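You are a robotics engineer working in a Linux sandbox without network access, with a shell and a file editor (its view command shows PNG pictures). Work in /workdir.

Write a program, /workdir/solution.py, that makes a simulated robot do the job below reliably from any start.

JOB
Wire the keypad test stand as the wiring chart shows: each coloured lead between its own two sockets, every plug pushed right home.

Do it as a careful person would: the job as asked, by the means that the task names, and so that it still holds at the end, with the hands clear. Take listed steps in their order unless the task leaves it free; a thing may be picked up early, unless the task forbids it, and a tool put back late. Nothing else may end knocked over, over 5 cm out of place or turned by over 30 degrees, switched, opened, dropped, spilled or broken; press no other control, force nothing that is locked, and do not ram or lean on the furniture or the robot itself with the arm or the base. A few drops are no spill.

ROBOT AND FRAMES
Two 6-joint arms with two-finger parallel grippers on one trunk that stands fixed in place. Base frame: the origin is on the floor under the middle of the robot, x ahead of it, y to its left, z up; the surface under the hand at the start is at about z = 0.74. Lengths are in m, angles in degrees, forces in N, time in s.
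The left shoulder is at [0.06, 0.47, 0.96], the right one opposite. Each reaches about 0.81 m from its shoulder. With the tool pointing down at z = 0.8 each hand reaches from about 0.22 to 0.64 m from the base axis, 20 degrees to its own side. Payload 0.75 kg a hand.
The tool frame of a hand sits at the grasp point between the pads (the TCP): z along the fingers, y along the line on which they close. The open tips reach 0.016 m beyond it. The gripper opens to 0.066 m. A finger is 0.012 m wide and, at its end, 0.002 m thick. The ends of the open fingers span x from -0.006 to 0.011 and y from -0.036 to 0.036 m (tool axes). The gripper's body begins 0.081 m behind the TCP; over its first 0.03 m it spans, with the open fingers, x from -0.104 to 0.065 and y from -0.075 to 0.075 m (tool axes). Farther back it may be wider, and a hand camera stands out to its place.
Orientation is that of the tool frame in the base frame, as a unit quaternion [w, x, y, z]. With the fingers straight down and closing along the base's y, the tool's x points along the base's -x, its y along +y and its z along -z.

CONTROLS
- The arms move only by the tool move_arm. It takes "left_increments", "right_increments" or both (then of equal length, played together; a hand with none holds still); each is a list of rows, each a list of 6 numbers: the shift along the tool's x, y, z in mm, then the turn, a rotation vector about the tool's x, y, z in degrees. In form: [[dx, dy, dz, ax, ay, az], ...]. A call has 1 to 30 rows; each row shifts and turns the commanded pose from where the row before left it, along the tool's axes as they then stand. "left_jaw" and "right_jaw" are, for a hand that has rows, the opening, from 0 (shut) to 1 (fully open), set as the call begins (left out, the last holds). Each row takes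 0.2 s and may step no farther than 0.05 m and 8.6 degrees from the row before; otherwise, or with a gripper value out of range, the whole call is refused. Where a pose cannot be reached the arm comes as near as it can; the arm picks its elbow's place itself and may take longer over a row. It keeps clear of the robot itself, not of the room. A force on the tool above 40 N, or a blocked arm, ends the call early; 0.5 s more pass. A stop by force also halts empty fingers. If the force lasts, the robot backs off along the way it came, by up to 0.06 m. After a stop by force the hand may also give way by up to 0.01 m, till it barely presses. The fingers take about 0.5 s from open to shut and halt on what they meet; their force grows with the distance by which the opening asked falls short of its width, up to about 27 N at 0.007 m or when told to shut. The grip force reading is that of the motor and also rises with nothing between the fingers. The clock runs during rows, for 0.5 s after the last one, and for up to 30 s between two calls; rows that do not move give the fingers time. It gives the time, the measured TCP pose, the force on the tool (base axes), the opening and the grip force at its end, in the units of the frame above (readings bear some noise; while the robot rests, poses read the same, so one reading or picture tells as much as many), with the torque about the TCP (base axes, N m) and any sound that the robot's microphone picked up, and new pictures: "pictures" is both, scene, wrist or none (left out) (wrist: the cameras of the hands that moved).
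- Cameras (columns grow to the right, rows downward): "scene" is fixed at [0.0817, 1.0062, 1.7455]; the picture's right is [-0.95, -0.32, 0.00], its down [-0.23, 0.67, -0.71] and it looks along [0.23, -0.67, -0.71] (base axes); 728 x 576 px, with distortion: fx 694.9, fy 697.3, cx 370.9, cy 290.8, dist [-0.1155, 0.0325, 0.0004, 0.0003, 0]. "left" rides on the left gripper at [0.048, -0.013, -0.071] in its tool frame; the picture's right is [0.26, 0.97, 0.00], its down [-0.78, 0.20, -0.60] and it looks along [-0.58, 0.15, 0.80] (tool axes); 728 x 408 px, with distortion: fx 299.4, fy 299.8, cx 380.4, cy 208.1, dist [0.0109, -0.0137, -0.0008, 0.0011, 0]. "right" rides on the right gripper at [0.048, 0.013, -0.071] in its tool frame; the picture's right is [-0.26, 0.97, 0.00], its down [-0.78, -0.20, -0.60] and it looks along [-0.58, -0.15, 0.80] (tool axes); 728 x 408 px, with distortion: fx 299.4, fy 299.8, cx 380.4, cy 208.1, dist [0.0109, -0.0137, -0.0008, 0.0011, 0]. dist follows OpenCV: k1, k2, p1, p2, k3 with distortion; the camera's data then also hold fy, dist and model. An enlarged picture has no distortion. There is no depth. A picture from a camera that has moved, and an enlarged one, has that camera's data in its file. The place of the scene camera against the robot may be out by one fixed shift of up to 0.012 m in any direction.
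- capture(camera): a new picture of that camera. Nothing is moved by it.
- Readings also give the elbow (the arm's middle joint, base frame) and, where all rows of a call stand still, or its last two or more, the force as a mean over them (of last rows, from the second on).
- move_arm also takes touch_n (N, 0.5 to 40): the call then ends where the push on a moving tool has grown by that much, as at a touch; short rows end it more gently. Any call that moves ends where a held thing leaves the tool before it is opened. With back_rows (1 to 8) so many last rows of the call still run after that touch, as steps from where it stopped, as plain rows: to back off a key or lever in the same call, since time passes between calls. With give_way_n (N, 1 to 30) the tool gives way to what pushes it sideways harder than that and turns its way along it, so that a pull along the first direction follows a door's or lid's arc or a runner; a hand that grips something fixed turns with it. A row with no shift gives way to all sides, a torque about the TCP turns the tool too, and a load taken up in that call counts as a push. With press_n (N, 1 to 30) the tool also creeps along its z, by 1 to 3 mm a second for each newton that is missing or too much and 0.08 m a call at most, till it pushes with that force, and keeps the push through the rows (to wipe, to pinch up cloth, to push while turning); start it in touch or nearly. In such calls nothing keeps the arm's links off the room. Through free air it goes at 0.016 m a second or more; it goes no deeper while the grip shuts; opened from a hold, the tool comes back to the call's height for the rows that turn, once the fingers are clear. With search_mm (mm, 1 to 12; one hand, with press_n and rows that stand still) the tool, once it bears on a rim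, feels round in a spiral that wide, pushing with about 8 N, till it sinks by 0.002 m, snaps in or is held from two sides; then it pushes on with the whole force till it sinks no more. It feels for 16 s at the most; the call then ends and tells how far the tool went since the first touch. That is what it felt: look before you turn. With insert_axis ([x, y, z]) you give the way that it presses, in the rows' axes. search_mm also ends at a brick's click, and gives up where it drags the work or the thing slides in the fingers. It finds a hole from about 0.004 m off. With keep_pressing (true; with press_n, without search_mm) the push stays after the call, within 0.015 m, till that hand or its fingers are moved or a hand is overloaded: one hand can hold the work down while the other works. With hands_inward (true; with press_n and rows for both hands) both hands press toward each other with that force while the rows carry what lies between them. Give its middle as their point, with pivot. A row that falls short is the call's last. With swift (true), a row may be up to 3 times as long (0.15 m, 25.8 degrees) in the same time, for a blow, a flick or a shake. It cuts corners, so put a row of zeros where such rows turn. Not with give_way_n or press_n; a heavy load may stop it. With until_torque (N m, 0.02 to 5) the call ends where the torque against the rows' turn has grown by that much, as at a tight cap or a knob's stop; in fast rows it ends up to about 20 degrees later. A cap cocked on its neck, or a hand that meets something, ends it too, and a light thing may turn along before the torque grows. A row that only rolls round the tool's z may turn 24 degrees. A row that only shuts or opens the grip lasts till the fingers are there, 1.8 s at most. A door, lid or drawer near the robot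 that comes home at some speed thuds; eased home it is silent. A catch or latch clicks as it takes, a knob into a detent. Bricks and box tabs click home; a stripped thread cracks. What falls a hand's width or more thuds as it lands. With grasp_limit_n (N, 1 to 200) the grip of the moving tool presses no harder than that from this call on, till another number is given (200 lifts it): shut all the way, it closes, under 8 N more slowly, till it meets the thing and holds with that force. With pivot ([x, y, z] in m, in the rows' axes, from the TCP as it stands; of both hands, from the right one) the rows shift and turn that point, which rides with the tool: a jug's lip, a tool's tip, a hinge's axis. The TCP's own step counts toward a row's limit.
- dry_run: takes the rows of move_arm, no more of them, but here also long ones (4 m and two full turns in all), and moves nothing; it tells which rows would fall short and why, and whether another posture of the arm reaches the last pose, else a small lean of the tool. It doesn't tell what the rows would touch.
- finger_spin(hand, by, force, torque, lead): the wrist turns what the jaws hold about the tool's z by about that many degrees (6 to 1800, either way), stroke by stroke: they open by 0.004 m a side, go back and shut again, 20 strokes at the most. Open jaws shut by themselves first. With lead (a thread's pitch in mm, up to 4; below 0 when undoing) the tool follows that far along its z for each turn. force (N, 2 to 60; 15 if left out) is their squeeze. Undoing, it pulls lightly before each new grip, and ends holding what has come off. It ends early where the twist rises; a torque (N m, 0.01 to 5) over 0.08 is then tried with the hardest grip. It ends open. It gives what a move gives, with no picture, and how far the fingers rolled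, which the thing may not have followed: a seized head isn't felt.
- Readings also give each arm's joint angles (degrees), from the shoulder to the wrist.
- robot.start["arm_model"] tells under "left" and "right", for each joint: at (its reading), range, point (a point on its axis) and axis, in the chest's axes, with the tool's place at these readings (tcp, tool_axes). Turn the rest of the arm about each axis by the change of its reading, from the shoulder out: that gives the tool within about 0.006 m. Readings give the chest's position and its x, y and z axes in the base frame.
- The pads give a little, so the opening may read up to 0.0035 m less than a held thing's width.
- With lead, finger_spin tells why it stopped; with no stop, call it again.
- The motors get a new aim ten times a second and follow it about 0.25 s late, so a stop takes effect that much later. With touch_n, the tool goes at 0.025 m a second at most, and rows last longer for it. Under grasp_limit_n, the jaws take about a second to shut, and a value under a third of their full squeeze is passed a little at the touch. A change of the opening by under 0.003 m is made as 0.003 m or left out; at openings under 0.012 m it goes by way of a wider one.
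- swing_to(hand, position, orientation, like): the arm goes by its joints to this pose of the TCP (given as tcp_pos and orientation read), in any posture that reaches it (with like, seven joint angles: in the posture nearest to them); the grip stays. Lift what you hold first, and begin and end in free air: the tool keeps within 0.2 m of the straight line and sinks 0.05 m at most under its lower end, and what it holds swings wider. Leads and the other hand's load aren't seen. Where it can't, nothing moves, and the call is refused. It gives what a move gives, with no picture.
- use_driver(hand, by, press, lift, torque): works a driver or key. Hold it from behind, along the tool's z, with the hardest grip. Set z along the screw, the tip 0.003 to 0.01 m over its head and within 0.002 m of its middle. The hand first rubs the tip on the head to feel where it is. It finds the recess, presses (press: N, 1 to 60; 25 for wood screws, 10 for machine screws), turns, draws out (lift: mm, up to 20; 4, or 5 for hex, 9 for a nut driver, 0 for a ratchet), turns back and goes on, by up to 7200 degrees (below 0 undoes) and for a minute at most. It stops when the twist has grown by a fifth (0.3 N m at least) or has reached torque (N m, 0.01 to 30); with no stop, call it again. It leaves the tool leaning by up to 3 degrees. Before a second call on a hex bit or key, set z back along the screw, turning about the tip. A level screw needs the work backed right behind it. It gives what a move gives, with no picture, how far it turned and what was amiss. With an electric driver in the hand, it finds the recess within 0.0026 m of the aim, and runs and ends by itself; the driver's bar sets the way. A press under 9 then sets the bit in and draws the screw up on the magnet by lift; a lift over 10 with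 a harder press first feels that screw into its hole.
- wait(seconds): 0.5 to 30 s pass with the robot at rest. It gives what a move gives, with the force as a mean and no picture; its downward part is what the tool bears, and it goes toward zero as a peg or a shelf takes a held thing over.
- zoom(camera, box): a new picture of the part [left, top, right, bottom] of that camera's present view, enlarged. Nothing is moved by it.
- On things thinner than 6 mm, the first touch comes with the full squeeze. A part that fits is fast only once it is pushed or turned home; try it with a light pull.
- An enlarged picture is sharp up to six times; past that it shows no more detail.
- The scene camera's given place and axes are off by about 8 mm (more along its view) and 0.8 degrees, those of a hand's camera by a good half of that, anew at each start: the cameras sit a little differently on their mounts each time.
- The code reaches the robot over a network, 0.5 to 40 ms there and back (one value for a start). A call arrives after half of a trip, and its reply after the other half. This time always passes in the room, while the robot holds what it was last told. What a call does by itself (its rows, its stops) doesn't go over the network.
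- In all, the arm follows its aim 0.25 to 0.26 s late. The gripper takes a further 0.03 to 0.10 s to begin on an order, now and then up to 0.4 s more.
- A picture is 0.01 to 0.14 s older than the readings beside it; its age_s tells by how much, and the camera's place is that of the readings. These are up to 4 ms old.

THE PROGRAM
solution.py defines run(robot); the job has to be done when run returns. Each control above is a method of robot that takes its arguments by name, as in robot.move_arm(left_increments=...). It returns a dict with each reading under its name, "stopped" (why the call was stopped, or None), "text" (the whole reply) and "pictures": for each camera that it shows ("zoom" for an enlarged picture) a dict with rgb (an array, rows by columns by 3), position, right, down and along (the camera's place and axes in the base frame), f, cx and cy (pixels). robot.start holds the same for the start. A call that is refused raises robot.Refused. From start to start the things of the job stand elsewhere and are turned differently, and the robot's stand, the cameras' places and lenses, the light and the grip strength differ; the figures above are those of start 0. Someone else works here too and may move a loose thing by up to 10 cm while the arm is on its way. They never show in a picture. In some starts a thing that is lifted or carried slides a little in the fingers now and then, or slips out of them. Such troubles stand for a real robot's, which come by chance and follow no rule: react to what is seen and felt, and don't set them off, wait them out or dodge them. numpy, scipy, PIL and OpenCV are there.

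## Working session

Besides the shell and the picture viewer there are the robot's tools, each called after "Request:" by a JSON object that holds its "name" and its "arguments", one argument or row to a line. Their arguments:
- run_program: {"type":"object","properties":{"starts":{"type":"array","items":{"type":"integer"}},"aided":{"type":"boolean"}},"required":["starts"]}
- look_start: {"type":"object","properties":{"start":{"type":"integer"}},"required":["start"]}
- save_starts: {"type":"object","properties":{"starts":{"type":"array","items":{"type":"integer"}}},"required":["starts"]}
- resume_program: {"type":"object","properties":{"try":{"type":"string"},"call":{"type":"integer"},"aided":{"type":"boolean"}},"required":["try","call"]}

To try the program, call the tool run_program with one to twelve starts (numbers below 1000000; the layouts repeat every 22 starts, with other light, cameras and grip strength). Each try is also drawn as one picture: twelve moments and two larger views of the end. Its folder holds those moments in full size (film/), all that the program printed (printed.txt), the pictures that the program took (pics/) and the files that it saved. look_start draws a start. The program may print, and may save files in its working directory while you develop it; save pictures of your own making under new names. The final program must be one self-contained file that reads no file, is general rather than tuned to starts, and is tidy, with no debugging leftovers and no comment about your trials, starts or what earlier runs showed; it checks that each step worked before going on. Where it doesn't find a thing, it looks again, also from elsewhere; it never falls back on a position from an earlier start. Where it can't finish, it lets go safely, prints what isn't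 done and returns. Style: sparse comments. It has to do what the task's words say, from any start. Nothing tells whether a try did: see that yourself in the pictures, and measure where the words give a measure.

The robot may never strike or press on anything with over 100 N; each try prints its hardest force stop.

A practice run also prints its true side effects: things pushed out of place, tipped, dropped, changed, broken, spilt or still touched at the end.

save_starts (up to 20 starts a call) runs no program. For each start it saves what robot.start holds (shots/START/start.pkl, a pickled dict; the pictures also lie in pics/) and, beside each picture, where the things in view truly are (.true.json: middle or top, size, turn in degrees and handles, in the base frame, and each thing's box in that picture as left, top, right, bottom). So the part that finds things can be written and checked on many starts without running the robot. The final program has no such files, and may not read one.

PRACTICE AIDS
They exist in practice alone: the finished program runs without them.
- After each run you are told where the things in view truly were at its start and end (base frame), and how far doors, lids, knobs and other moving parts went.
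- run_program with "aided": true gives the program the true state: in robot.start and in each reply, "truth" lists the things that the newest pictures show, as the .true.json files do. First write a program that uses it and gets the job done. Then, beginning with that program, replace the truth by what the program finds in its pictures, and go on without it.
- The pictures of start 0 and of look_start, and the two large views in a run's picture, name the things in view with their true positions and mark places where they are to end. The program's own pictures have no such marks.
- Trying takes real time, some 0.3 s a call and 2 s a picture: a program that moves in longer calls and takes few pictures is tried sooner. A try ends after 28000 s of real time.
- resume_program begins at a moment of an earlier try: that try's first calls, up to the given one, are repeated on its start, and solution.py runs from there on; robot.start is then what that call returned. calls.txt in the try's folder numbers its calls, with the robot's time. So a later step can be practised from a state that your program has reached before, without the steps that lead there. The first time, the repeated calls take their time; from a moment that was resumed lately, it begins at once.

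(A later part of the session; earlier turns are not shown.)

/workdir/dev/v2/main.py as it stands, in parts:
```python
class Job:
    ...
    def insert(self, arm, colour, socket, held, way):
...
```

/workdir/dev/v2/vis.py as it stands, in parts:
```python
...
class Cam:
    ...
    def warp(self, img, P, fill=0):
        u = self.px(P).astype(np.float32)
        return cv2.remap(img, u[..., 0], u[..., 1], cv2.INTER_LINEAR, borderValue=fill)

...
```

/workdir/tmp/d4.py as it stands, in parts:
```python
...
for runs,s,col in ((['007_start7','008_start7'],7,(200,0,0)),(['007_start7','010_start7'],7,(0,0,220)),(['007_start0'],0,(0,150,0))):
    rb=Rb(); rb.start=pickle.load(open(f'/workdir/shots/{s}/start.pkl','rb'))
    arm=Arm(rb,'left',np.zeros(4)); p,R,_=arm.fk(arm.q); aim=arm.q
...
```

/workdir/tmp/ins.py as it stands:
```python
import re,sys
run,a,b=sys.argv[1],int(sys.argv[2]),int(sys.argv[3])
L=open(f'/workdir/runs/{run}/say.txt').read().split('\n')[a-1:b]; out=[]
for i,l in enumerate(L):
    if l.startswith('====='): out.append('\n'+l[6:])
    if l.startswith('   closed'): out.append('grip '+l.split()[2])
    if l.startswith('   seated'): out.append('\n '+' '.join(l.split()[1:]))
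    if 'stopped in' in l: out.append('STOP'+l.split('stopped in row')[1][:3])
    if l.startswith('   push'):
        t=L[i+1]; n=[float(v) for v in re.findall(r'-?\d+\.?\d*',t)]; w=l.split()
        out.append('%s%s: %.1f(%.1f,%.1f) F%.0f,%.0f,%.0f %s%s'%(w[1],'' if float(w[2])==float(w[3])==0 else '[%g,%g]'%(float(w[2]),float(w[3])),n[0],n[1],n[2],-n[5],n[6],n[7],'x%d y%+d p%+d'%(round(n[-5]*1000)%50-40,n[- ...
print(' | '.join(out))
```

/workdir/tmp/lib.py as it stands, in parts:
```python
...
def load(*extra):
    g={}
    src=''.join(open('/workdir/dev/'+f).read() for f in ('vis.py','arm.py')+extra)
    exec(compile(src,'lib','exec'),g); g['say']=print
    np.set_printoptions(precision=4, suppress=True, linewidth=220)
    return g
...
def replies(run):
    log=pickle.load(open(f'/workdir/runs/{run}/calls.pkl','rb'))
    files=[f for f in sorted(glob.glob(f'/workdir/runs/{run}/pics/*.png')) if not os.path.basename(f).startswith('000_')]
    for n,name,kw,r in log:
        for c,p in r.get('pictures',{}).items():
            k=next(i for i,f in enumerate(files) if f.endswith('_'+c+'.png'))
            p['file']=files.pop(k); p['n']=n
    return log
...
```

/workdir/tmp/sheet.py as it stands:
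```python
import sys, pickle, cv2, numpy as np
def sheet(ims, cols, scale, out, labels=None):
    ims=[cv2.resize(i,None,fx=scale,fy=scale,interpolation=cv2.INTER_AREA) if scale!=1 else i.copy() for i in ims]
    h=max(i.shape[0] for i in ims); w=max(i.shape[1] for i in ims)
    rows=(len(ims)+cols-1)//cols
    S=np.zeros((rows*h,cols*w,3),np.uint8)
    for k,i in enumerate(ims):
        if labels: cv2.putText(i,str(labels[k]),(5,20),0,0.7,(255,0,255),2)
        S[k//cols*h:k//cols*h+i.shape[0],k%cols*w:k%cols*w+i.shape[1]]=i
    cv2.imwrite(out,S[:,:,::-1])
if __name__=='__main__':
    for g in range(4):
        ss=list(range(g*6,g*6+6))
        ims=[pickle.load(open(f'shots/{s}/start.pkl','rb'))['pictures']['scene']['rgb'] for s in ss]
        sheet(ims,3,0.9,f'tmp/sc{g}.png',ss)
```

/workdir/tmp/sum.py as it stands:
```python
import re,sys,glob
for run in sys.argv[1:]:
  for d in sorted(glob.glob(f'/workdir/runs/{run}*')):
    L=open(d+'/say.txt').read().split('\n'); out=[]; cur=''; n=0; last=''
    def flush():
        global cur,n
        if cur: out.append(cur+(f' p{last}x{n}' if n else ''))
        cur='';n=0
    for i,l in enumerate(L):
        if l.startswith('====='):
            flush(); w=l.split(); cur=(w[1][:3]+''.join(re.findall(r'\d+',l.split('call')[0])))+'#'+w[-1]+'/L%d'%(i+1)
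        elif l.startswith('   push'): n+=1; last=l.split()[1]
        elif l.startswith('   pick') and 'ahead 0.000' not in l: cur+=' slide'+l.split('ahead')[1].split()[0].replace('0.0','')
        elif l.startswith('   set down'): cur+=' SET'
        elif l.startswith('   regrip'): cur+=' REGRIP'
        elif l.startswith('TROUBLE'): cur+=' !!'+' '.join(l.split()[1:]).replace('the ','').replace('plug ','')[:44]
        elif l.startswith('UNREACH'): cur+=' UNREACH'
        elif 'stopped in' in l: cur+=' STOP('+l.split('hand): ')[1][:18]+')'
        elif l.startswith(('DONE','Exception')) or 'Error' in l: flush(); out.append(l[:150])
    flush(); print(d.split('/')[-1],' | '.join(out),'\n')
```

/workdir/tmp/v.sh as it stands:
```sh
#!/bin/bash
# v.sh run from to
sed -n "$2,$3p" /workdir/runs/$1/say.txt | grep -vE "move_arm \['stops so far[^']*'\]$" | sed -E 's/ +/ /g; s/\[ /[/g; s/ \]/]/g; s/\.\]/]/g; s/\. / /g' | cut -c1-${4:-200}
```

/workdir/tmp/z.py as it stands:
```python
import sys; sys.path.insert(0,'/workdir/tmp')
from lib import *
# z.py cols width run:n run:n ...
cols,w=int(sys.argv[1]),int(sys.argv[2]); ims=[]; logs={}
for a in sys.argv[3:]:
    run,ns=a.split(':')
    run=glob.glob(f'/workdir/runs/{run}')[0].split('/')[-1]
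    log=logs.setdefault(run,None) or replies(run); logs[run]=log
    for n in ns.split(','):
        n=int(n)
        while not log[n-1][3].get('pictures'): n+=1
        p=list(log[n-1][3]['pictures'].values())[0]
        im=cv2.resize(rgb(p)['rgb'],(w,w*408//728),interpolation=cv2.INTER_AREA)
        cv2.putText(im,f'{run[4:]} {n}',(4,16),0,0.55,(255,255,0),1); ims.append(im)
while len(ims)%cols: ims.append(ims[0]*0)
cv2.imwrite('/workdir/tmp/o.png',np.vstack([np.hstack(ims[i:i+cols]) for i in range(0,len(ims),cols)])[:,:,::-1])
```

```bash
cd /workdir; python tmp/sum.py 014 >/dev/null; python - <<'E'
import sys; sys.path.insert(0,'tmp')
from lib import *
for run,a,b in (('014_start3',330,354),('014_start15',26,58)):
    print(run,[(n,nm[:1]) for n,nm,k,r in replies(run)[a:b] if r.get('pictures')])
E
```

```text
014_start3 [(332, 'm'), (333, 'm'), (334, 'z'), (339, 'm'), (340, 'z'), (342, 'm'), (343, 'z'), (345, 'm'), (346, 'z'), (348, 'm'), (349, 'z')]
014_start15 [(27, 'm'), (28, 'm'), (29, 'z'), (34, 'm'), (35, 'z'), (37, 'm'), (38, 'z'), (40, 'm'), (41, 'z'), (43, 'z'), (47, 'm'), (48, 'm'), (49, 'm'), (52, 'm'), (53, 'z')]
```

```bash
cd /workdir; python tmp/z.py 2 600 014_start3:340,343,349 014_start15:35,38,43
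```

```text
(no output)
```

View /workdir/tmp/o.png

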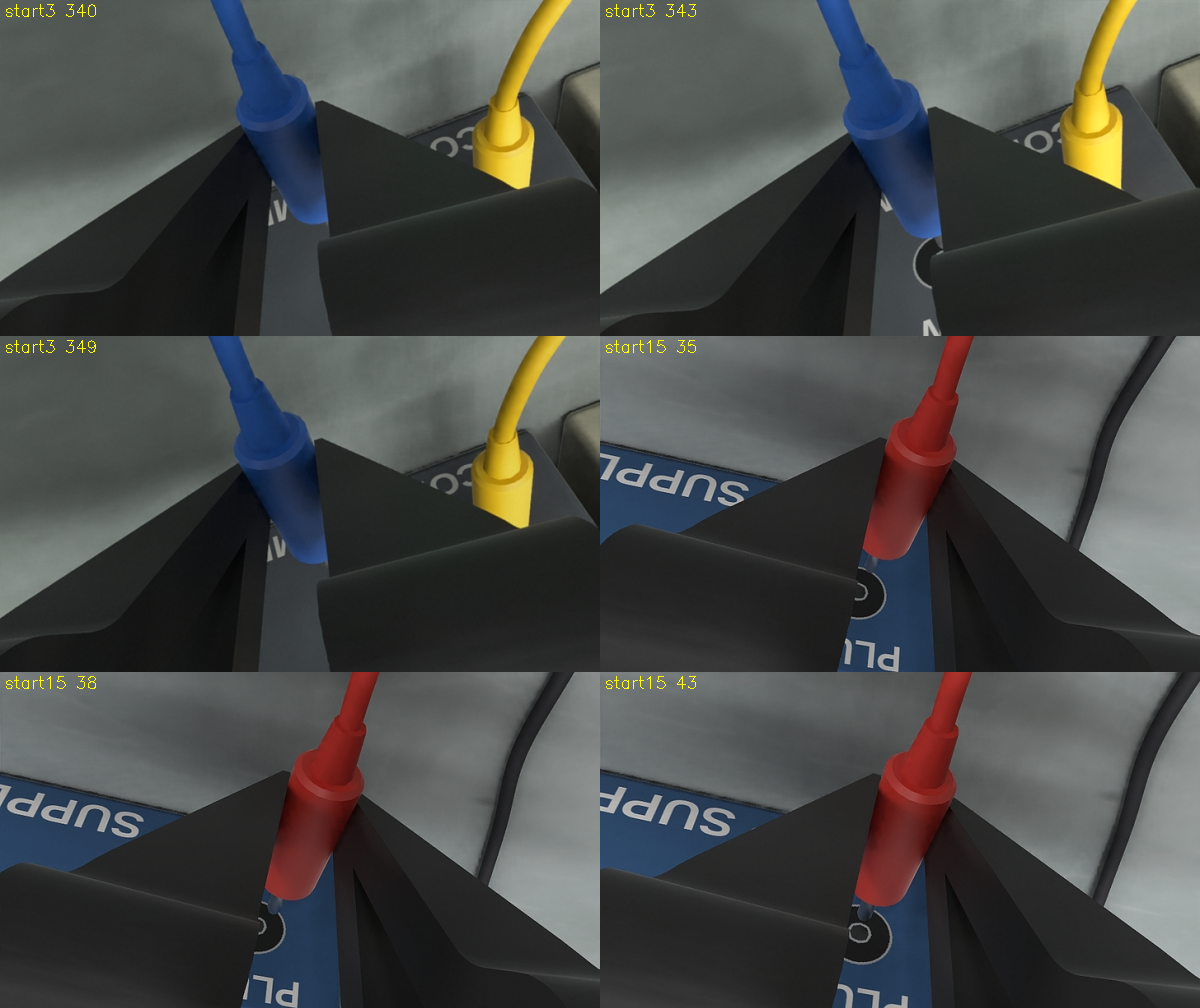

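```bash
cd /workdir; tmp/v.sh 014_start3 349 360 200;  tmp/v.sh 014_start3 402 428 200; python tmp/z.py 2 728 014_start3:186,218,219,235,411,418; ls runs/014_start3/film
```

```text
===== yellow [7, 8] call 185
left t 194.8 move 5 q [46 33 60 16 96 47] mm [-2 -0.7 8.3] F [-3.2 3.7 -1.6] open 0.0659
 plugs yellow [(1.1, [-0.138, 0.025], -65), (0.96, [-0.131, 0.054], 0)]
 options [(4.03, [-0.114, 0.054], 7, 'left', 20, True), (6.37, [-0.114, 0.054], 8, 'left', 25, True), (2.76, [-0.131, 0.01], 7, 'left', 20, True), (2.11, [-0.131, 0.01], 8, 'left', 20, True)]
left t 198.6 move 11 q [34 25 109 25 30 -46] mm [0.7 -0.3 0.8] F [-1.7 1.5 0.7] open 0.04
 plugs yellow [(1.15, [-0.142, 0.015], -70), (1.01, [-0.132, 0.05], -5)]
 lying Fit(count=np.int64(145), share=np.float64(0.90625), origin=array([-0.1371, 0.0013, 0.0033]), axis=array([0.4044, -0.9116, -0.0738]))
 pick [-0.1371 0.0013 0.0033] [0.404 -0.912 -0.074] ahead 0.000 0.028 crowd 0.00 -> 0.00
left t 200.2 creep 4 way [1.92 6.07 -2.11 2.34 -4.03 -1.94] err [-0.24 -0.16 0.34 0.32 0 -0.65] mm [-0.4 2.2 -0.1] F [-2.1 1.8 0.9] open 0.0282
left t 201.3 creep 3 way [0.62 3.02 -1.7 0.73 -1.48 -0.19] err [-0.06 -0.08 -0.2 -0.61 0.38 0.62] mm [0.8 0.5 1] F [-3.3 2 2.3] open 0.0282
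 closed 0.0115 33.2 [1.4142 -0.575 0.3843]
left t 205.5 move 14 q [48 53 64 -8 35 62] mm [0.5 5.3 -2.3] F [-4.1 4.6 0.7] open 0.0115
===== yellow [7] call 217
right t 235.7 move 10 q [21 -24 125 4 77 20] mm [0.4 0.3 1.2] F [1.4 1.7 1.3] open 0.0243
left t 237.4 move 5 q [33 26 74 14 92 33] mm [-1 0.8 -1.9] F [-4.3 3.6 -0.8] open 0.0659
 plugs yellow [(1.07, [-0.114, 0.032], 50), (0.95, [-0.156, -0.025], 40)]
 options [(1.4, [-0.103, 0.044], 7, 'left', 20, True)]
left t 240.9 move 12 q [47 40 81 -17 64 110] mm [0.8 -4.7 2.1] F [0.3 -1 0.8] open 0.0397
 plugs yellow [(1.02, [-0.111, 0.029], 45)]
 lying Fit(count=np.int64(108), share=np.float64(0.7297297297297297), origin=array([-0.1034, 0.0382, 0.0065]), axis=array([0.6751, 0.7377, 0.0072]))
 pick [-0.1034 0.0382 0.0065] [0.675 0.738 0.007] ahead 0.028 0.028 crowd 0.73 -> 0.00
left t 243.3 creep 5 way [-4.29 3.21 1.64 -1.79 -5.72 -3.92] err [-0.27 0.2 -0.1 0.69 -0.34 -0.23] mm [0.4 -0.1 -2.1] F [0.3 -0.7 0.2] open 0.0278
left t 245.7 creep 9 way [2.95 1.64 -0.41 -0.71 -0 3.22] err [-0.53 0.45 -0.33 -0.78 0.38 -0.32] mm [4.5 5.2 -1.6] F [-0.4 4 0.7] open 0.0278
left t 246.6 creep 2 way [0.44 -0.21 0.33 0.7 -0.63 0.36] err [-0.33 -0.06 0.24 -0.6 -0.22 0.47] mm [2.7 3.3 0] F [4.8 0.2 0.8] open 0.0278
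 closed 0.0109 33.2 [0.1509 0.2863 -0.5852]
left t 250.6 move 12 q [41 49 70 -8 43 55] mm [23.2 36.6 -7.4] F [-6 18.3 4.1] open 0.0109
left t 253.1 creep 9 way [2.89 1.15 -3.55 2.01 0.25 -1.67] err [-3.2 0.26 0.85 -1.14 0.83 -0.35] mm [18.7 33 -8.1] F [-10.1 32.4 5.3] open 0.0109
 shift [0 -1.6 -3.6] 0.43 0
 held [-15.9708 0 16.9068] [-0.9415 -0 0.337] -> [-12.5714 -0.0937 16.3118] [-0.9373 -0.0044 0.3485] 57 0.81
 tip [-5.8 34.4 -9] [2.1 -1.3] F [-10.1 32.4 5.3] []
left t 255.3 move 5 q [41 49 69 -8 43 56] mm [25.3 36.6 -11.8] F [2.3 10.9 1.4] open 0.0109
 #230 move_arm ['stopped in row 10 (left hand): the arm was blocked; the commanded pose is now the measured one']
PUT DOWN stopped in row 10 (left hand): the arm was blocked; the commanded pose is now the measured one
 set down [-0.08 -0.054 0.0065] 0.8898996349557304
left t 261.5 move 9 q [46 45 78 -17 47 63] mm [12.8 15.6 1.8] F [3.5 6.9 1.9] open 0.0109
left t 263.1 creep 5 way [1.81 1.75 -0.25 0.34 -1.82 0.84] err [-1.96 -0.27 -0.15 -1.11 0.21 0.07] mm [16.3 14.3 4.1] F [3.6 14 7.1] open 0.0109
left t 265.2 move 7 q [49 37 79 -16 54 61] mm [-9.2 -6.7 -4.9] F [0.1 -0.2 -3.2] open 0.0237
TROUBLE stopped in row 10 (left hand): the arm was blocked; the commanded pose is now the measured one
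left t 266.8 move 5 q [51 32 80 -15 58 61] mm [-6.4 -6.3 -4.1] F [2 -3.2 -0.4] open 0.0237
00_0s.png
01_37s.png
02_59s.png
03_92s.png
04_117s.png
05_165s.png
06_206s.png
07_288s.png
08_358s.png
09_496s.png
10_582s.png
11_660s.png
```

View /workdir/tmp/o.png

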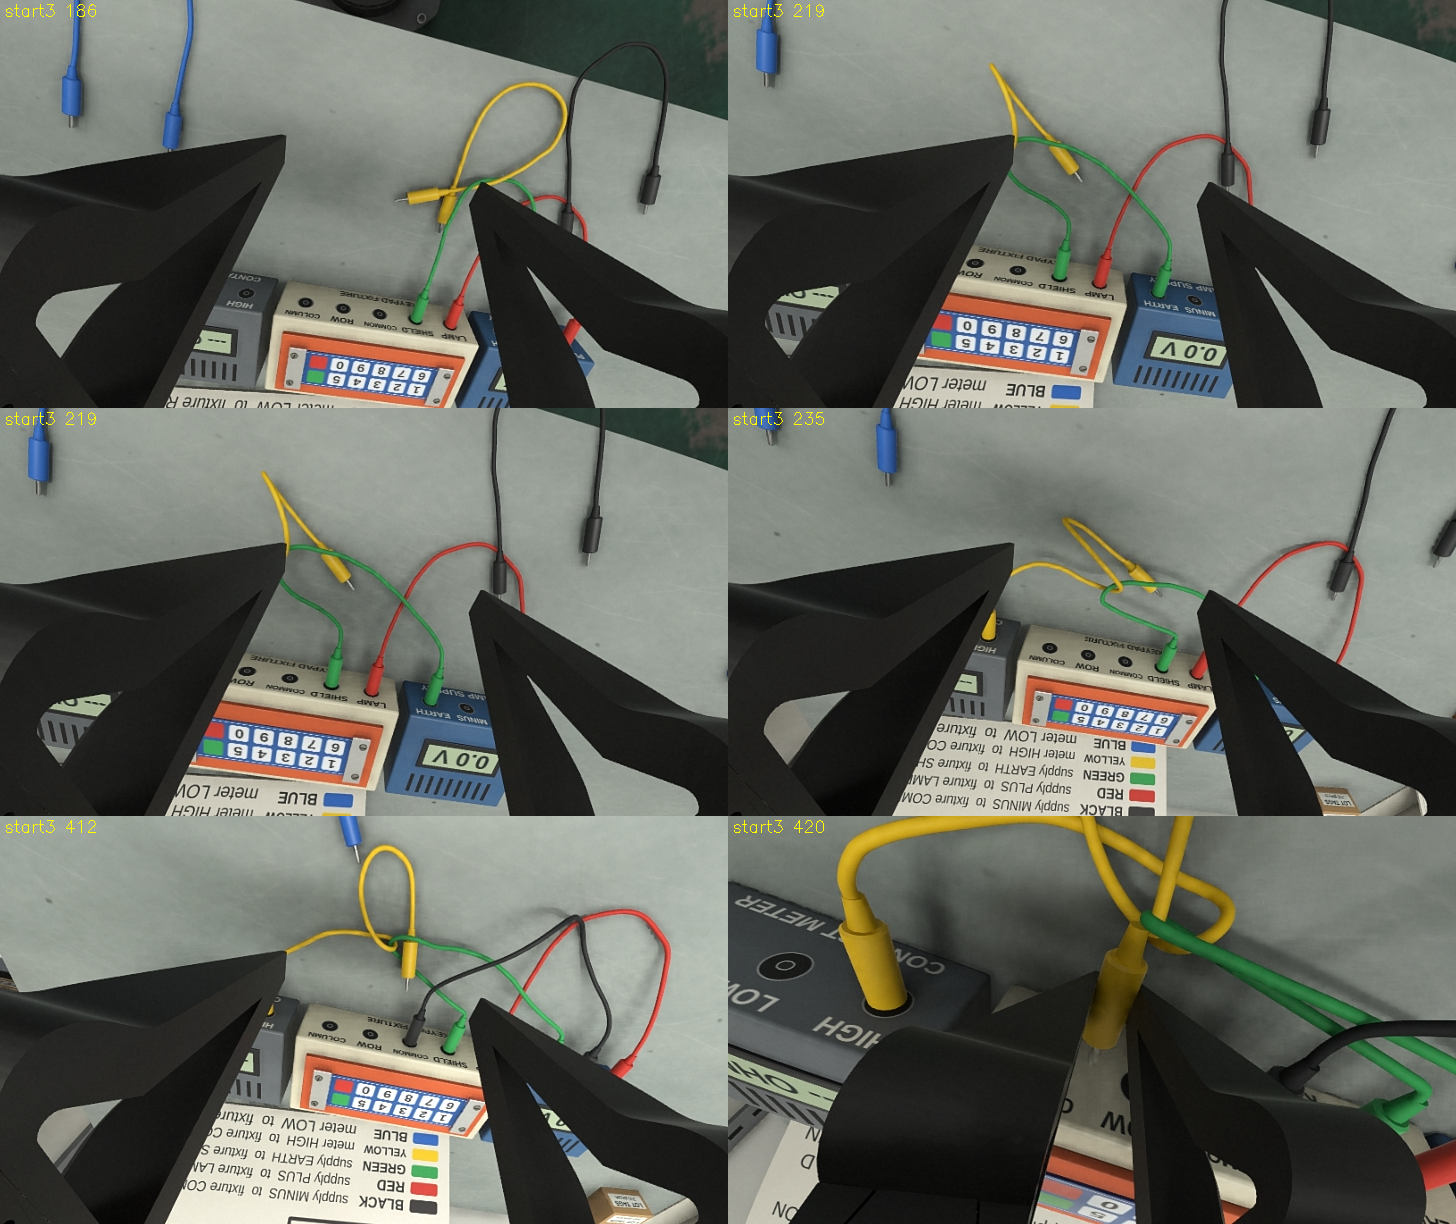

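```bash
cd /workdir; python - <<'E'
import json,glob,numpy as np
t=json.load(open(glob.glob('shots/0/pics/*scene*.true.json')[0]))
print([ (x['name'],x.get('centre')) for x in (t if isinstance(t,list) else t['things'])][:30])
E
```

```text
[('black test lead', [0.446, 0.431, 0.743]), ('black plug', [0.536, 0.5, 0.746]), ('black plug', [0.558, 0.413, 0.746]), ('red test lead', [0.321, 0.253, 0.743]), ('red plug', [0.435, 0.259, 0.746]), ('red plug', [0.403, 0.174, 0.746]), ('green test lead', [0.33, 0.057, 0.743]), ('green plug', [0.433, 0.106, 0.746]), ('green plug', [0.437, 0.016, 0.746]), ('yellow test lead', [0.33, -0.1, 0.744]), ('yellow plug', [0.417, -0.028, 0.746]), ('yellow plug', [0.443, -0.108, 0.747]), ('blue test lead', [0.38, -0.187, 0.743]), ('blue plug', [0.494, -0.193, 0.746]), ('blue plug', [0.454, -0.273, 0.746])]
```

```bash
cd /workdir; cat > tmp/lay.py <<'E'
import json,glob,numpy as np
for s in range(22):
    t=json.load(open(glob.glob(f'shots/{s}/pics/*scene*.true.json')[0])); t=t if isinstance(t,list) else t['things']
    if s==0: print([(x['name'],x.get('centre')) for x in t if 'plug' not in x['name'] and 'lead' not in x['name']], [k for k in t[0]])
E
python tmp/lay.py; ls shots/0 shots/0/pics; grep -h "^lying" runs/014_*/say.txt | cut -c1-520
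```

```text
[] ['name', 'centre', 'corners', 'top_z', 'box']
shots/0:
pics
start.pkl

shots/0/pics:
000_left.json
000_left.png
000_left.true.json
000_right.json
000_right.png
000_right.true.json
000_scene.json
000_scene.png
000_scene.true.json
lying {'black': [(1.24, [75.0, 330.0], 15), (1.24, [57.0, 414.0], 15)], 'red': [(1.25, [-88.0, 85.0], -20), (1.25, [-51.0, 167.0], -20)], 'yellow': [(1.25, [-75.0, -104.0], 20), (1.25, [-50.0, -189.0], 15)], 'green': [(1.25, [-56.0, -68.0], 0), (1.25, [-57.0, 22.0], 5)], 'blue': [(1.25, [-1.0, -287.0], -25), (1.25, [-41.0, -366.0], -25)]}
lying {'black': [(1.23, [-58.0, 372.0], -5), (1.21, [-63.0, 280.0], -5)], 'red': [(1.25, [-49.0, 158.0], 15), (1.25, [-71.0, 183.0], 15)], 'yellow': [(1.25, [-67.0, -142.0], -15), (1.25, [-71.0, -121.0], -10)], 'green': [(1.24, [-86.0, 7.0], 15), (1.24, [-65.0, -70.0], 10)], 'blue': [(1.25, [-126.0, -290.0], 35), (1.25, [-70.0, -365.0], 35)]}
lying {'black': [(1.25, [58.0, 315.0], 15), (1.24, [31.0, 404.0], 15)], 'red': [(1.25, [-109.0, 77.0], -15), (1.23, [-133.0, -11.0], -15)], 'yellow': [(1.25, [-102.0, -143.0], 5), (1.25, [-89.0, -235.0], 5)], 'green': [(1.25, [-51.0, 29.0], -5), (1.24, [-57.0, -62.0], -5)], 'blue': [(1.23, [-62.0, -304.0], -10), (0.94, [-74.0, -405.0], -10)]}
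lying {'black': [(1.03, [-149.0, 186.0], 20), (0.87, [-183.0, 261.0], 10)], 'red': [(1.25, [-49.0, 209.0], 0), (1.25, [-44.0, 112.0], 0)], 'yellow': [(1.25, [-166.0, 2.0], 5), (1.23, [-158.0, -93.0], 5)], 'green': [(1.25, [-67.0, -127.0], 0), (1.25, [-68.0, -49.0], 0)], 'blue': [(1.25, [-139.0, -228.0], -5), (1.25, [-153.0, -318.0], -5)]}
lying {'black': [(1.23, [-71.0, 153.0], 5), (1.2, [-81.0, 240.0], 5)], 'red': [(1.25, [-72.0, 124.0], 10), (1.23, [-47.0, 19.0], 5)], 'yellow': [(1.25, [-47.0, -113.0], -25), (1.25, [-88.0, -190.0], -25)], 'green': [(1.25, [-94.0, -38.0], -15), (1.24, [-66.0, 48.0], -15)], 'blue': [(1.25, [-23.0, -303.0], -20), (1.25, [-53.0, -388.0], -20)]}
lying {'black': [(1.08, [-117.0, 258.0], -30), (0.78, [-71.0, 323.0], -35)], 'red': [(1.25, [-76.0, 1.0], -15), (1.25, [-51.0, 83.0], -15)], 'yellow': [(1.25, [-52.0, -183.0], 5), (1.25, [-64.0, -101.0], 5)], 'green': [(1.25, [-44.0, 44.0], 0), (1.23, [-46.0, -45.0], 0)], 'blue': [(1.25, [-138.0, -363.0], -35), (1.24, [-87.0, -288.0], -35)]}
```

```bash
cd /workdir; cat > tmp/top.py <<'E'
import sys; sys.path.insert(0,'/workdir/tmp')
from lib import *
g=load()
ims=[]
for s in [int(a) for a in sys.argv[2:]]:
    st=pickle.load(open(f'shots/{s}/start.pkl','rb')); cam=g['Cam'](st['pictures']['scene'])
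    X,Y=np.meshgrid(np.arange(0.66,0.16,-0.0016),np.arange(0.6,-0.4,-0.0016),indexing='ij')
    im=cam.warp(cam.rgb,np.stack([X,Y,0*X+0.745],-1)).copy(); cv2.putText(im,str(s),(4,20),0,0.7,(255,255,0),2); ims.append(im)
c=int(sys.argv[1])
while len(ims)%c: ims.append(ims[0]*0)
cv2.imwrite('tmp/o.png',np.vstack([np.hstack(ims[i:i+c]) for i in range(0,len(ims),c)])[:,:,::-1])
E
python tmp/top.py 3 1 3 4 5 6 9 10 11 12 15 16 17
```

```text
(no output)
```

View /workdir/tmp/o.png

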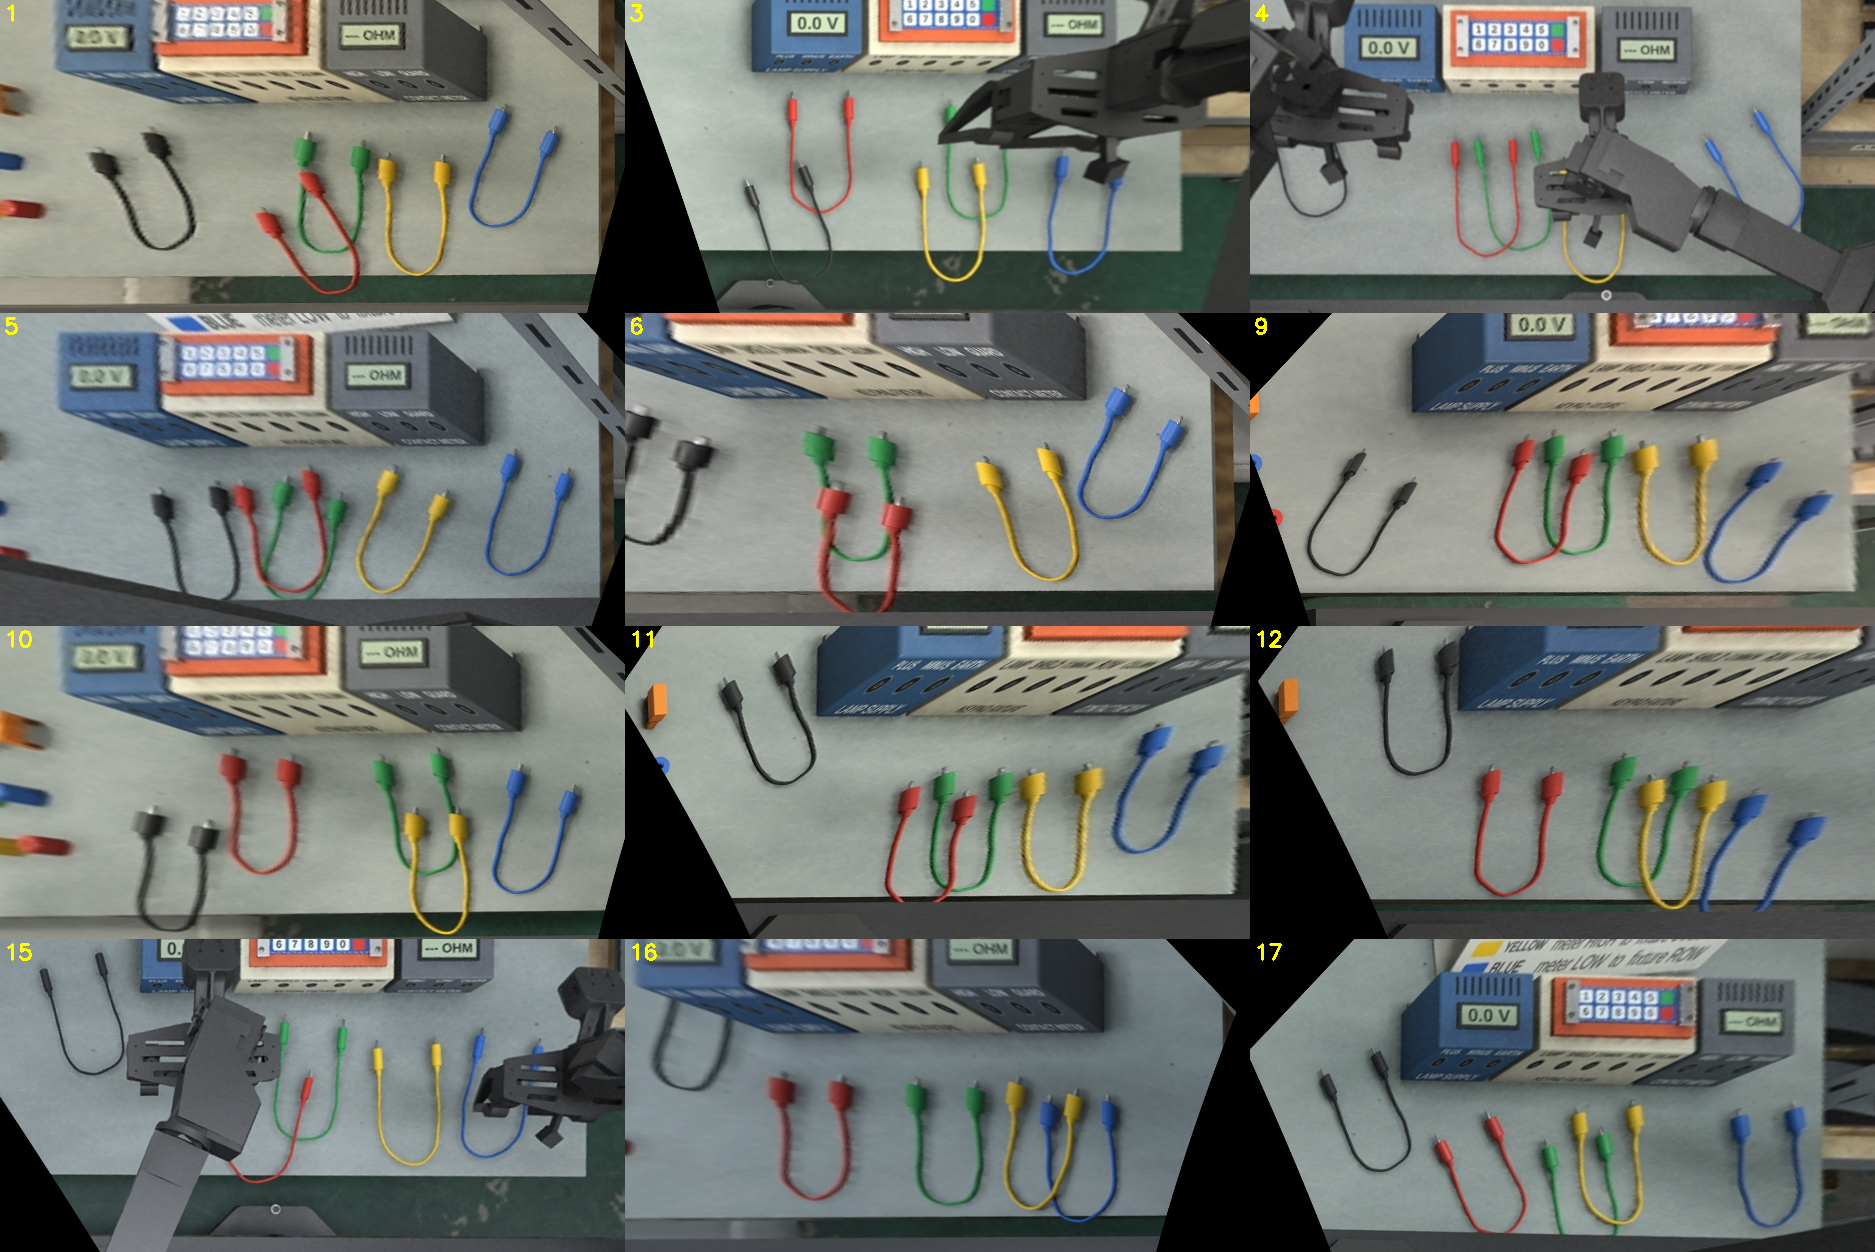

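```bash
cd /workdir; tmp/v.sh 014_start15 500 522 230; echo; tmp/v.sh 014_start15 597 620 230; python tmp/z.py 2 728 014_start15:273,274,275,322,323,324
```

```text
===== yellow [8] call 271
left t 320.1 move 9 q [23 -23 124 2 78 22] mm [-2.1 2.7 3] F [0.9 -0.1 0] open 0.0245
right t 322.4 move 8 q [53 36 56 -23 75 64] mm [73.7 6.4 31.3] F [-4.1 -3.5 -1.4] open 0.0659
 plugs yellow []
right t 323.9 move 3 q [62 62 19 -36 85 69] mm [96.8 8.2 12.7] F [-0.4 1.1 1.1] open 0.0659
 plugs yellow []
right t 325.9 move 5 q [45 19 84 -9 72 55] mm [59.1 11.4 6] F [-0.5 1.3 -1.7] open 0.0659
 plugs yellow [(1.14, [-0.095, -0.207], -15)]
 options [(1.15, [-0.079, -0.211], 8, 'right', 25, True)]
right t 328.8 move 9 q [51 56 50 -54 62 97] mm [132.2 -8.4 57] F [-4.1 -5.2 0.7] open 0.04
 plugs yellow []
 lying Fit(count=0, share=0, origin=array([-0.079 , -0.2113, 0.0065]), axis=array([0.9659, -0.2588, 0]))
TROUBLE the yellow plug does not lie as it was seen
right t 335.9 move 8 q [51 57 41 -74 71 111] mm [66.6 -25.8 66.2] F [-1.6 -1.1 -0.9] open 0.04
===== yellow [8] call 278
right t 338.4 move 9 q [54 34 63 -23 75 66] mm [50.7 1.9 7.6] F [3 4 0.9] open 0.0659
 plugs yellow []
right t 339.9 move 3 q [62 57 28 -36 84 71] mm [84.4 0.4 14.7] F [0.8 -0.1 0.5] open 0.0659
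 plugs yellow []
right t 341.7 move 5 q [46 18 87 -8 72 56] mm [41.4 6.5 -2.3] F [2.8 3.9 -0.2] open 0.0659
 plugs yellow [(1.25, [-0.098, -0.205], -15)]
right t 343.7 move 5 q [65 60 22 -25 92 72] mm [93.6 14.4 -27.9] F [2.3 4.7 -0.6] open 0.0659
 plugs yellow [(1.25, [-0.105, -0.207], -20)]

===== blue [6, 9] call 319
right t 416.3 move 15 q [32 21 78 -4 80 41] mm [5.8 -15.7 16.5] F [3.9 3.1 0.3] open 0.0659
 plugs blue [(1.12, [-0.1, -0.359], -10)]
right t 417.8 move 3 q [45 20 87 -7 73 55] mm [40.8 1.3 -22.1] F [1.1 0.4 0.6] open 0.0659
 plugs blue [(1.25, [-0.101, -0.357], -10), (1.25, [-0.085, -0.269], -10)]
 options [(2.41, [-0.069, -0.272], 6, 'right', 15, False), (2.28, [-0.069, -0.272], 9, 'right', 20, True), (6.36, [-0.085, -0.36], 6, 'right', 15, False), (3.19, [-0.085, -0.36], 9, 'right', 20, True)]
right t 421.0 move 8 q [45 43 78 -51 51 92] mm [90.9 -26.5 29.7] F [-2 -2.8 -0.2] open 0.04
 plugs blue []
 lying Fit(count=0, share=0, origin=array([-0.0687, -0.2719, 0.0065]), axis=array([0.9848, -0.1736, 0]))
TROUBLE the blue plug does not lie as it was seen
right t 423.4 move 7 q [46 40 77 -71 61 113] mm [51 -31.7 33.3] F [1.5 0.2 -0.9] open 0.04
===== blue [6, 9] call 324
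right t 426.5 move 12 q [37 27 68 -6 83 45] mm [19.2 -6.3 17.2] F [2.6 1.1 -0.1] open 0.0659
 plugs blue [(1.25, [-0.103, -0.357], -10), (0.93, [-0.083, -0.271], -10)]
right t 428.1 move 3 q [50 33 66 -21 74 62] mm [54 -5.7 -1.2] F [-3.7 -3.1 -1.3] open 0.0659
 plugs blue [(1.25, [-0.1, -0.357], -10), (0.79, [-0.081, -0.27], 0)]
right t 429.4 move 2 q [46 20 87 -7 72 56] mm [38.2 5.2 -20.9] F [2.8 3.4 -0.5] open 0.0659
 plugs blue [(1.25, [-0.103, -0.356], -10), (1.25, [-0.086, -0.269], -10)]
 options [(2.85, [-0.087, -0.359], 6, 'right', 15, False), (1.2, [-0.087, -0.359], 9, 'right', 25, True)]
right t 432.5 move 10 q [42 33 103 -71 42 114] mm [76.8 -17.3 17.8] F [-3.1 -1.7 0.5] open 0.04
 plugs blue []
 lying Fit(count=0, share=0, origin=array([-0.0867, -0.3589, 0.0065]), axis=array([0.9848, -0.1736, 0]))
TROUBLE the blue plug does not lie as it was seen
right t 434.6 move 7 q [45 32 102 -87 58 134] mm [46.7 -24.7 24.8] F [-1.1 -0.8 -1.6] open 0.04
```

```bash
cd /workdir; grep -nE "^right|UNREACH|#[0-9]+" runs/014_start15/say.txt | sed -E 's/ +/ /g; s/\[ /[/g' | head -22 | cut -c1-330; echo; grep -nE "^right|UNREACH" runs/014_start3/say.txt | sed -E 's/ +/ /g; s/\[ /[/g' | head -14 | cut -c1-200
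```

```text
2:right t 3.1 move 8 q [63. 19. 91. -46. 47. 74.] mm [-4.3 1.8 -3. ] F [1.3 3.3 -0.5] open 0.04
4:right t 5.1 move 2 q [67. 29. 77. -28. 58. 65.] mm [-2.3 -0.3 -0.8] F [-1.9 -3. -0.9] open 0.0
7:right t 7.2 move 4 q [68. 54. 31. -33. 76. 60.] mm [-0.3 0.4 -2. ] F [-3.6 -6.9 -1.9] open 0.0
10:UNREACHABLE right [-0.1007 -0.05 0.2126] 0.1506797077959096
11:right t 8.9 move 7 q [60. 60. 15. -12. 99. 58.] mm [-79.2 -62. -11.6] F [0.1 -1.1 1.2] open 0.0659
17:right t 11.5 move 4 q [59. 41. 50. -22. 78. 63.] mm [1.1 41.1 21.6] F [0.1 1.7 -1.5] open 0.0659
23:right t 13.9 move 4 q [38. 28. 62. -5. 81. 43.] mm [9.2 27.9 49.8] F [3.7 4. 0.3] open 0.0659
29:right t 16.6 move 7 q [44. -31. 136. -21. 56. 59.] mm [1.8 41. -9.8] F [1.8 1.2 1.3] open 0.0659
160: #84 move_arm ['heard: snap']
221: #117 move_arm ['heard: snap']
261: #139 move_arm ['heard: snap']
354: #191 move_arm ['heard: snap']
403: #218 move_arm ['heard: snap']
448: #243 move_arm ['heard: snap']
495: #269 move_arm ['heard: snap']
502:right t 322.4 move 8 q [53. 36. 56. -23. 75. 64.] mm [73.7 6.4 31.3] F [-4.1 -3.5 -1.4] open 0.0659
504:right t 323.9 move 3 q [62. 62. 19. -36. 85. 69.] mm [96.8 8.2 12.7] F [-0.4 1.1 1.1] open 0.0659
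506:right t 325.9 move 5 q [45. 19. 84. -9. 72. 55.] mm [59.1 11.4 6. ] F [-0.5 1.3 -1.7] open 0.0659
509:right t 328.8 move 9 q [51. 56. 50. -54. 62. 97.] mm [132.2 -8.4 57. ] F [-4.1 -5.2 0.7] open 0.04
513:right t 335.9 move 8 q [51. 57. 41. -74. 71. 111.] mm [66.6 -25.8 66.2] F [-1.6 -1.1 -0.9] open 0.04
515:right t 338.4 move 9 q [54. 34. 63. -23. 75. 66.] mm [50.7 1.9 7.6] F [3. 4. 0.9] open 0.0659
517:right t 339.9 move 3 q [62. 57. 28. -36. 84. 71.] mm [84.4 0.4 14.7] F [0.8 -0.1 0.5] open 0.0659

2:right t 3.7 move 10 q [63. 19. 92. -46. 47. 74.] mm [-4.8 1. -5.1] F [1.1 4.3 -0.1] open 0.04
4:right t 5.7 move 2 q [67. 29. 76. -28. 59. 64.] mm [-1. 1.3 1.1] F [-2.2 -4.2 -1. ] open 0.0
7:right t 8.4 move 7 q [62. 61. 20. -24. 67. 44.] mm [1.3 -1.6 53.5] F [-2.9 -4.6 -0.6] open 0.0
10:UNREACHABLE right [-0.1007 -0.05 0.2126] 0.13018428745455912
11:right t 11.0 move 7 q [50. 62. 18. 10. 109. 51.] mm [-65.7 -95.2 -43. ] F [-0.4 -1.8 -1. ] open 0.0659
17:right t 13.8 move 5 q [50. 42. 49. 1. 86. 49.] mm [13.3 17.9 -0.3] F [5.4 6.3 0.7] open 0.0659
23:right t 16.4 move 4 q [30. 39. 53. 9. 99. 30.] mm [17.8 4.6 -0.8] F [0.4 -0.5 -0.6] open 0.0659
29:right t 19.0 move 6 q [22. -20. 119. 2. 78. 22.] mm [20.1 10.3 15.4] F [1.7 1.2 -0.1] open 0.0659
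387:right t 222.9 move 13 q [48. 51. 55. -13. 50. 56.] mm [7.1 10.8 6.1] F [-4.1 -4.6 0.5] open 0.0397
389:right t 224.4 creep 4 way [-0.54 3.91 -0.64 -0.29 -1.78 -0.26] err [0.01 0.11 -0.1 0.38 -0.43 -0.24] mm [-0. 2. -0.3] F [-3.5 -4.8 1. ] open 0.0237
390:right t 225.5 creep 3 way [-0.35 2.96 -3.16 -0.16 0.52 -0.25] err [0.13 0.31 -0.5 -0.26 0.55 -0.14] mm [-0.4 0.2 -0.8] F [-4.6 -4.5 1. ] open 0.0237
401:right t 233.1 move 7 q [47. 49. 58. -12. 51. 55.] mm [-0.8 -2.6 -7.8] F [0. -0.4 -2.1] open 0.0243
403:right t 235.7 move 10 q [21. -24. 125. 4. 77. 20.] mm [0.4 0.3 1.2] F [1.4 1.7 1.3] open 0.0243
604:right t 396.5 move 6 q [42. 27. 72. 13. 92. 39.] mm [-2.3 0.5 2.3] F [-4.4 -3.4 -0.8] open 0.0659
```

```bash
cd /workdir; python tmp/ins.py 014_start9 192 295 | cut -c1-900; python tmp/ins.py 014_start9 370 489| cut -c1-900; python tmp/ins.py 014_start0 58 396 | cut -c1-700
```

```text
yellow [7] call 99 | grip 32.6 | 5: 0.8(-0.4,1.4) F8,0,-5 x-13 y+0 p-1 | 10: 1.0(-0.5,1.3) F13,-2,-6 x-13 y+0 p-1 | 
yellow [7] call 132 | grip 33.8 | 5: 3.9(0.2,0.2) F6,-2,-1 x-9 y+0 p+1 | 10: 7.7(0.1,0.5) F14,4,0 x-6 y-1 p+0 | 15: 9.3(-0.3,0.1) F22,7,2 x-4 y-1 p+0 | STOP 1  | 19: 12.6(0.8,1.6) F1,2,-2 x0 y+0 p-1 SNAP | 
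blue [6, 9] call 158

red [0, 3] call 199 | grip 33.2 | 5: -0.5(-0.5,-1.9) F11,0,4 x-13 y-1 p+2 | 10: -0.3(-0.6,-1.8) F14,-1,3 x-13 y-1 p+2 | 5: -0.7(-0.5,-0.9) F13,-0,3 x-13 y-1 p+1 | 10: -0.4(-0.4,-0.9) F16,1,4 x-12 y-2 p+1 | 
red [0, 3] call 239 | grip 33.2 | 5: 0.9(-0.7,-0.4) F14,2,6 x-12 y+0 p-1 | 10: 5.5(-0.3,0.5) F8,-2,-4 x-8 y-1 p-1 | 15: 9.1(-0.4,0.4) F14,-2,-3 x-4 y-1 p-1 | 19: 11.6(-0.5,0.1) F19,-1,-3 x-2 y-1 p-1 | 21: 12.9(-0.9,0.3) F20,-0,-5 x0 y-1 p-1 SNAP | 
red [3] call 267

red [0, 3] call 26 | grip 26.9 | 5: 4.5(-0.7,0.2) F7,0,-2 x-9 y-1 p+0 | 10: 7.6(-0.6,0.6) F12,-0,-1 x-6 y-1 p+0 | 15: 9.1(-0.7,0.7) F17,-1,-0 x-4 y-1 p-1 | 19: 12.4(-0.9,0.7) F20,-0,-1 x-1 y-2 p-1 SNAP | 
red [0] call 45 | grip 27.2 | 5: 5.5(-0.1,0.4) F7,2,-0 x-8 y+0 p-1 | 10: 8.5(-0.2,0.3) F10,-0,-3 x-5 y-1 p-1 | 15: 10.3(-0.4,0.2) F17,-1,-2 x-4 y-1 p-1 | 19: 13.2(-0.4,0.2) F19,0,-4 x-1 y-1 p-1 SNAP | 
green [2, 4] call 64 | grip 27.5 | 5: 3.4(-0.1,0.3) F7,0,-1 x-9 y-1 p+0 | 10: 7.0(-0.1,0.6) F10,-0,-3 x-6 y-1 p+0 | 15: 9.2(-0.3,0.5) F17,0,-0 x-4 y-1 p-1 | 19: 12.7(-0.4,1.0) F20,0,-4 x0 y-1 p-1 SNAP | 
green [4] call 84 | grip 27.2 | 5: 4.0(-0.5,0.1) F5,0,-3 x-10 y+0 p-1 | 10: 7.7(-0.7,-0.1) F10,-1,-2 x-6 y+0 p+0 | 15: 10.4(-0.6,0.1) F20,2,-0 x-4 y+0 p-1 | 19: 14.4(-0.7,-0.1) F24,0,-1 x0 y+0 p+0 SNAP | 
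black [1, 5] call 104 | grip 27.2 | 5: -1.1(-0.0,-1.0) F10,1,2 x-13 y-1 p+2 | 10: 5.8(0.3,2.6) F6,-2,-4 x-6 y-2 p-1 | 15: 10.7(-0.3,2.6) F14,1,0 x-1 y-1 p-1 | 19: 12.8(-0.1,2.1) F25,-1,3 x0 y-1 p-1 SNAP | 
black [5] call 123 | grip 26.9 | 5: 5.0(-0.2,0.9) F6,1,-0 x-7 y+0 p+1 | 10: 7.5(-0.5,1.0) F13,2,2 x-5 y-1 p+1 | 15: 10.4(-0.7,1.1) F17,2,0 x-2 y-1 p+1 | 19: 13.0(-0.9,1.0) F23,2,2 x0 y+0 p+0 SNAP | 
yellow [7, 8] call 144 | grip 27.1 | 5: 5.3(-0.2,-0.3) F8,-3,-2 x-9 y+0 p+0 | 10: 8.6(-0.3,0.2) F13,-2,-3 x-5 y+1 p-2 | 15: 10.4(-0.3,-0.2) F19,-5,-1 x-4 y+1 p-2 | 19: 13.1(-0.3,0.2) F23,-3,-4 x-2 y+1 p-2 | 21: 15.5(-0.2,-0.0) F25,-5,-3 x0 y+1 p-2 SNAP | 
yellow [7] call 166 | grip 27.0 | 5: 1.7(-0.7,0.3) F6,0,-3 x-12 y+0 p-1 | 10: 1.8(-0.7,0.2) F8,2,-5 x-12 y+0 p-1 | 5: 3.7(-0.2,-0.4) F8,-2,-4 x-10 y+0 p+0 | 10: 7.8(-0.9,0.2) F10,-1,-4 x-6 y+0 p-2 | 15: 9.3(-0.4,0.1) F16,-2,-4 x-5 y+1 p-2 | 19: 10.3(-0.7,-0.2) F24,-3,-4 x-4 y+1 p-2 | STOP 1  | 21: 9.9(-0.4,0.4) F2,-2,2 x-4 y+1 p-2 | 
 7 yellow right 20 161 0.95 [-4.7 -1. -0.9] [ 1. 0.025 -0.012] gap 4.2 0.50 call 202 | 5: 10.4(0.6,-0.8) F11,-4,-0 x-4 y-1 p+0 | 10: 10.6(0.5,-1.0) F19,-6,-0 x-4 y-1 p+0 | 15: 11.2(0.9,-1.3) F19,-2,-1 x-4 y+0 p+0 | 19: 15.1(-0.2,-0.4) F21,1,-6 x0 y+1 p-2 SNAP | STOP 1  | STOP 1  | STOP 1  | 
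blue [6, 9] call 211
```

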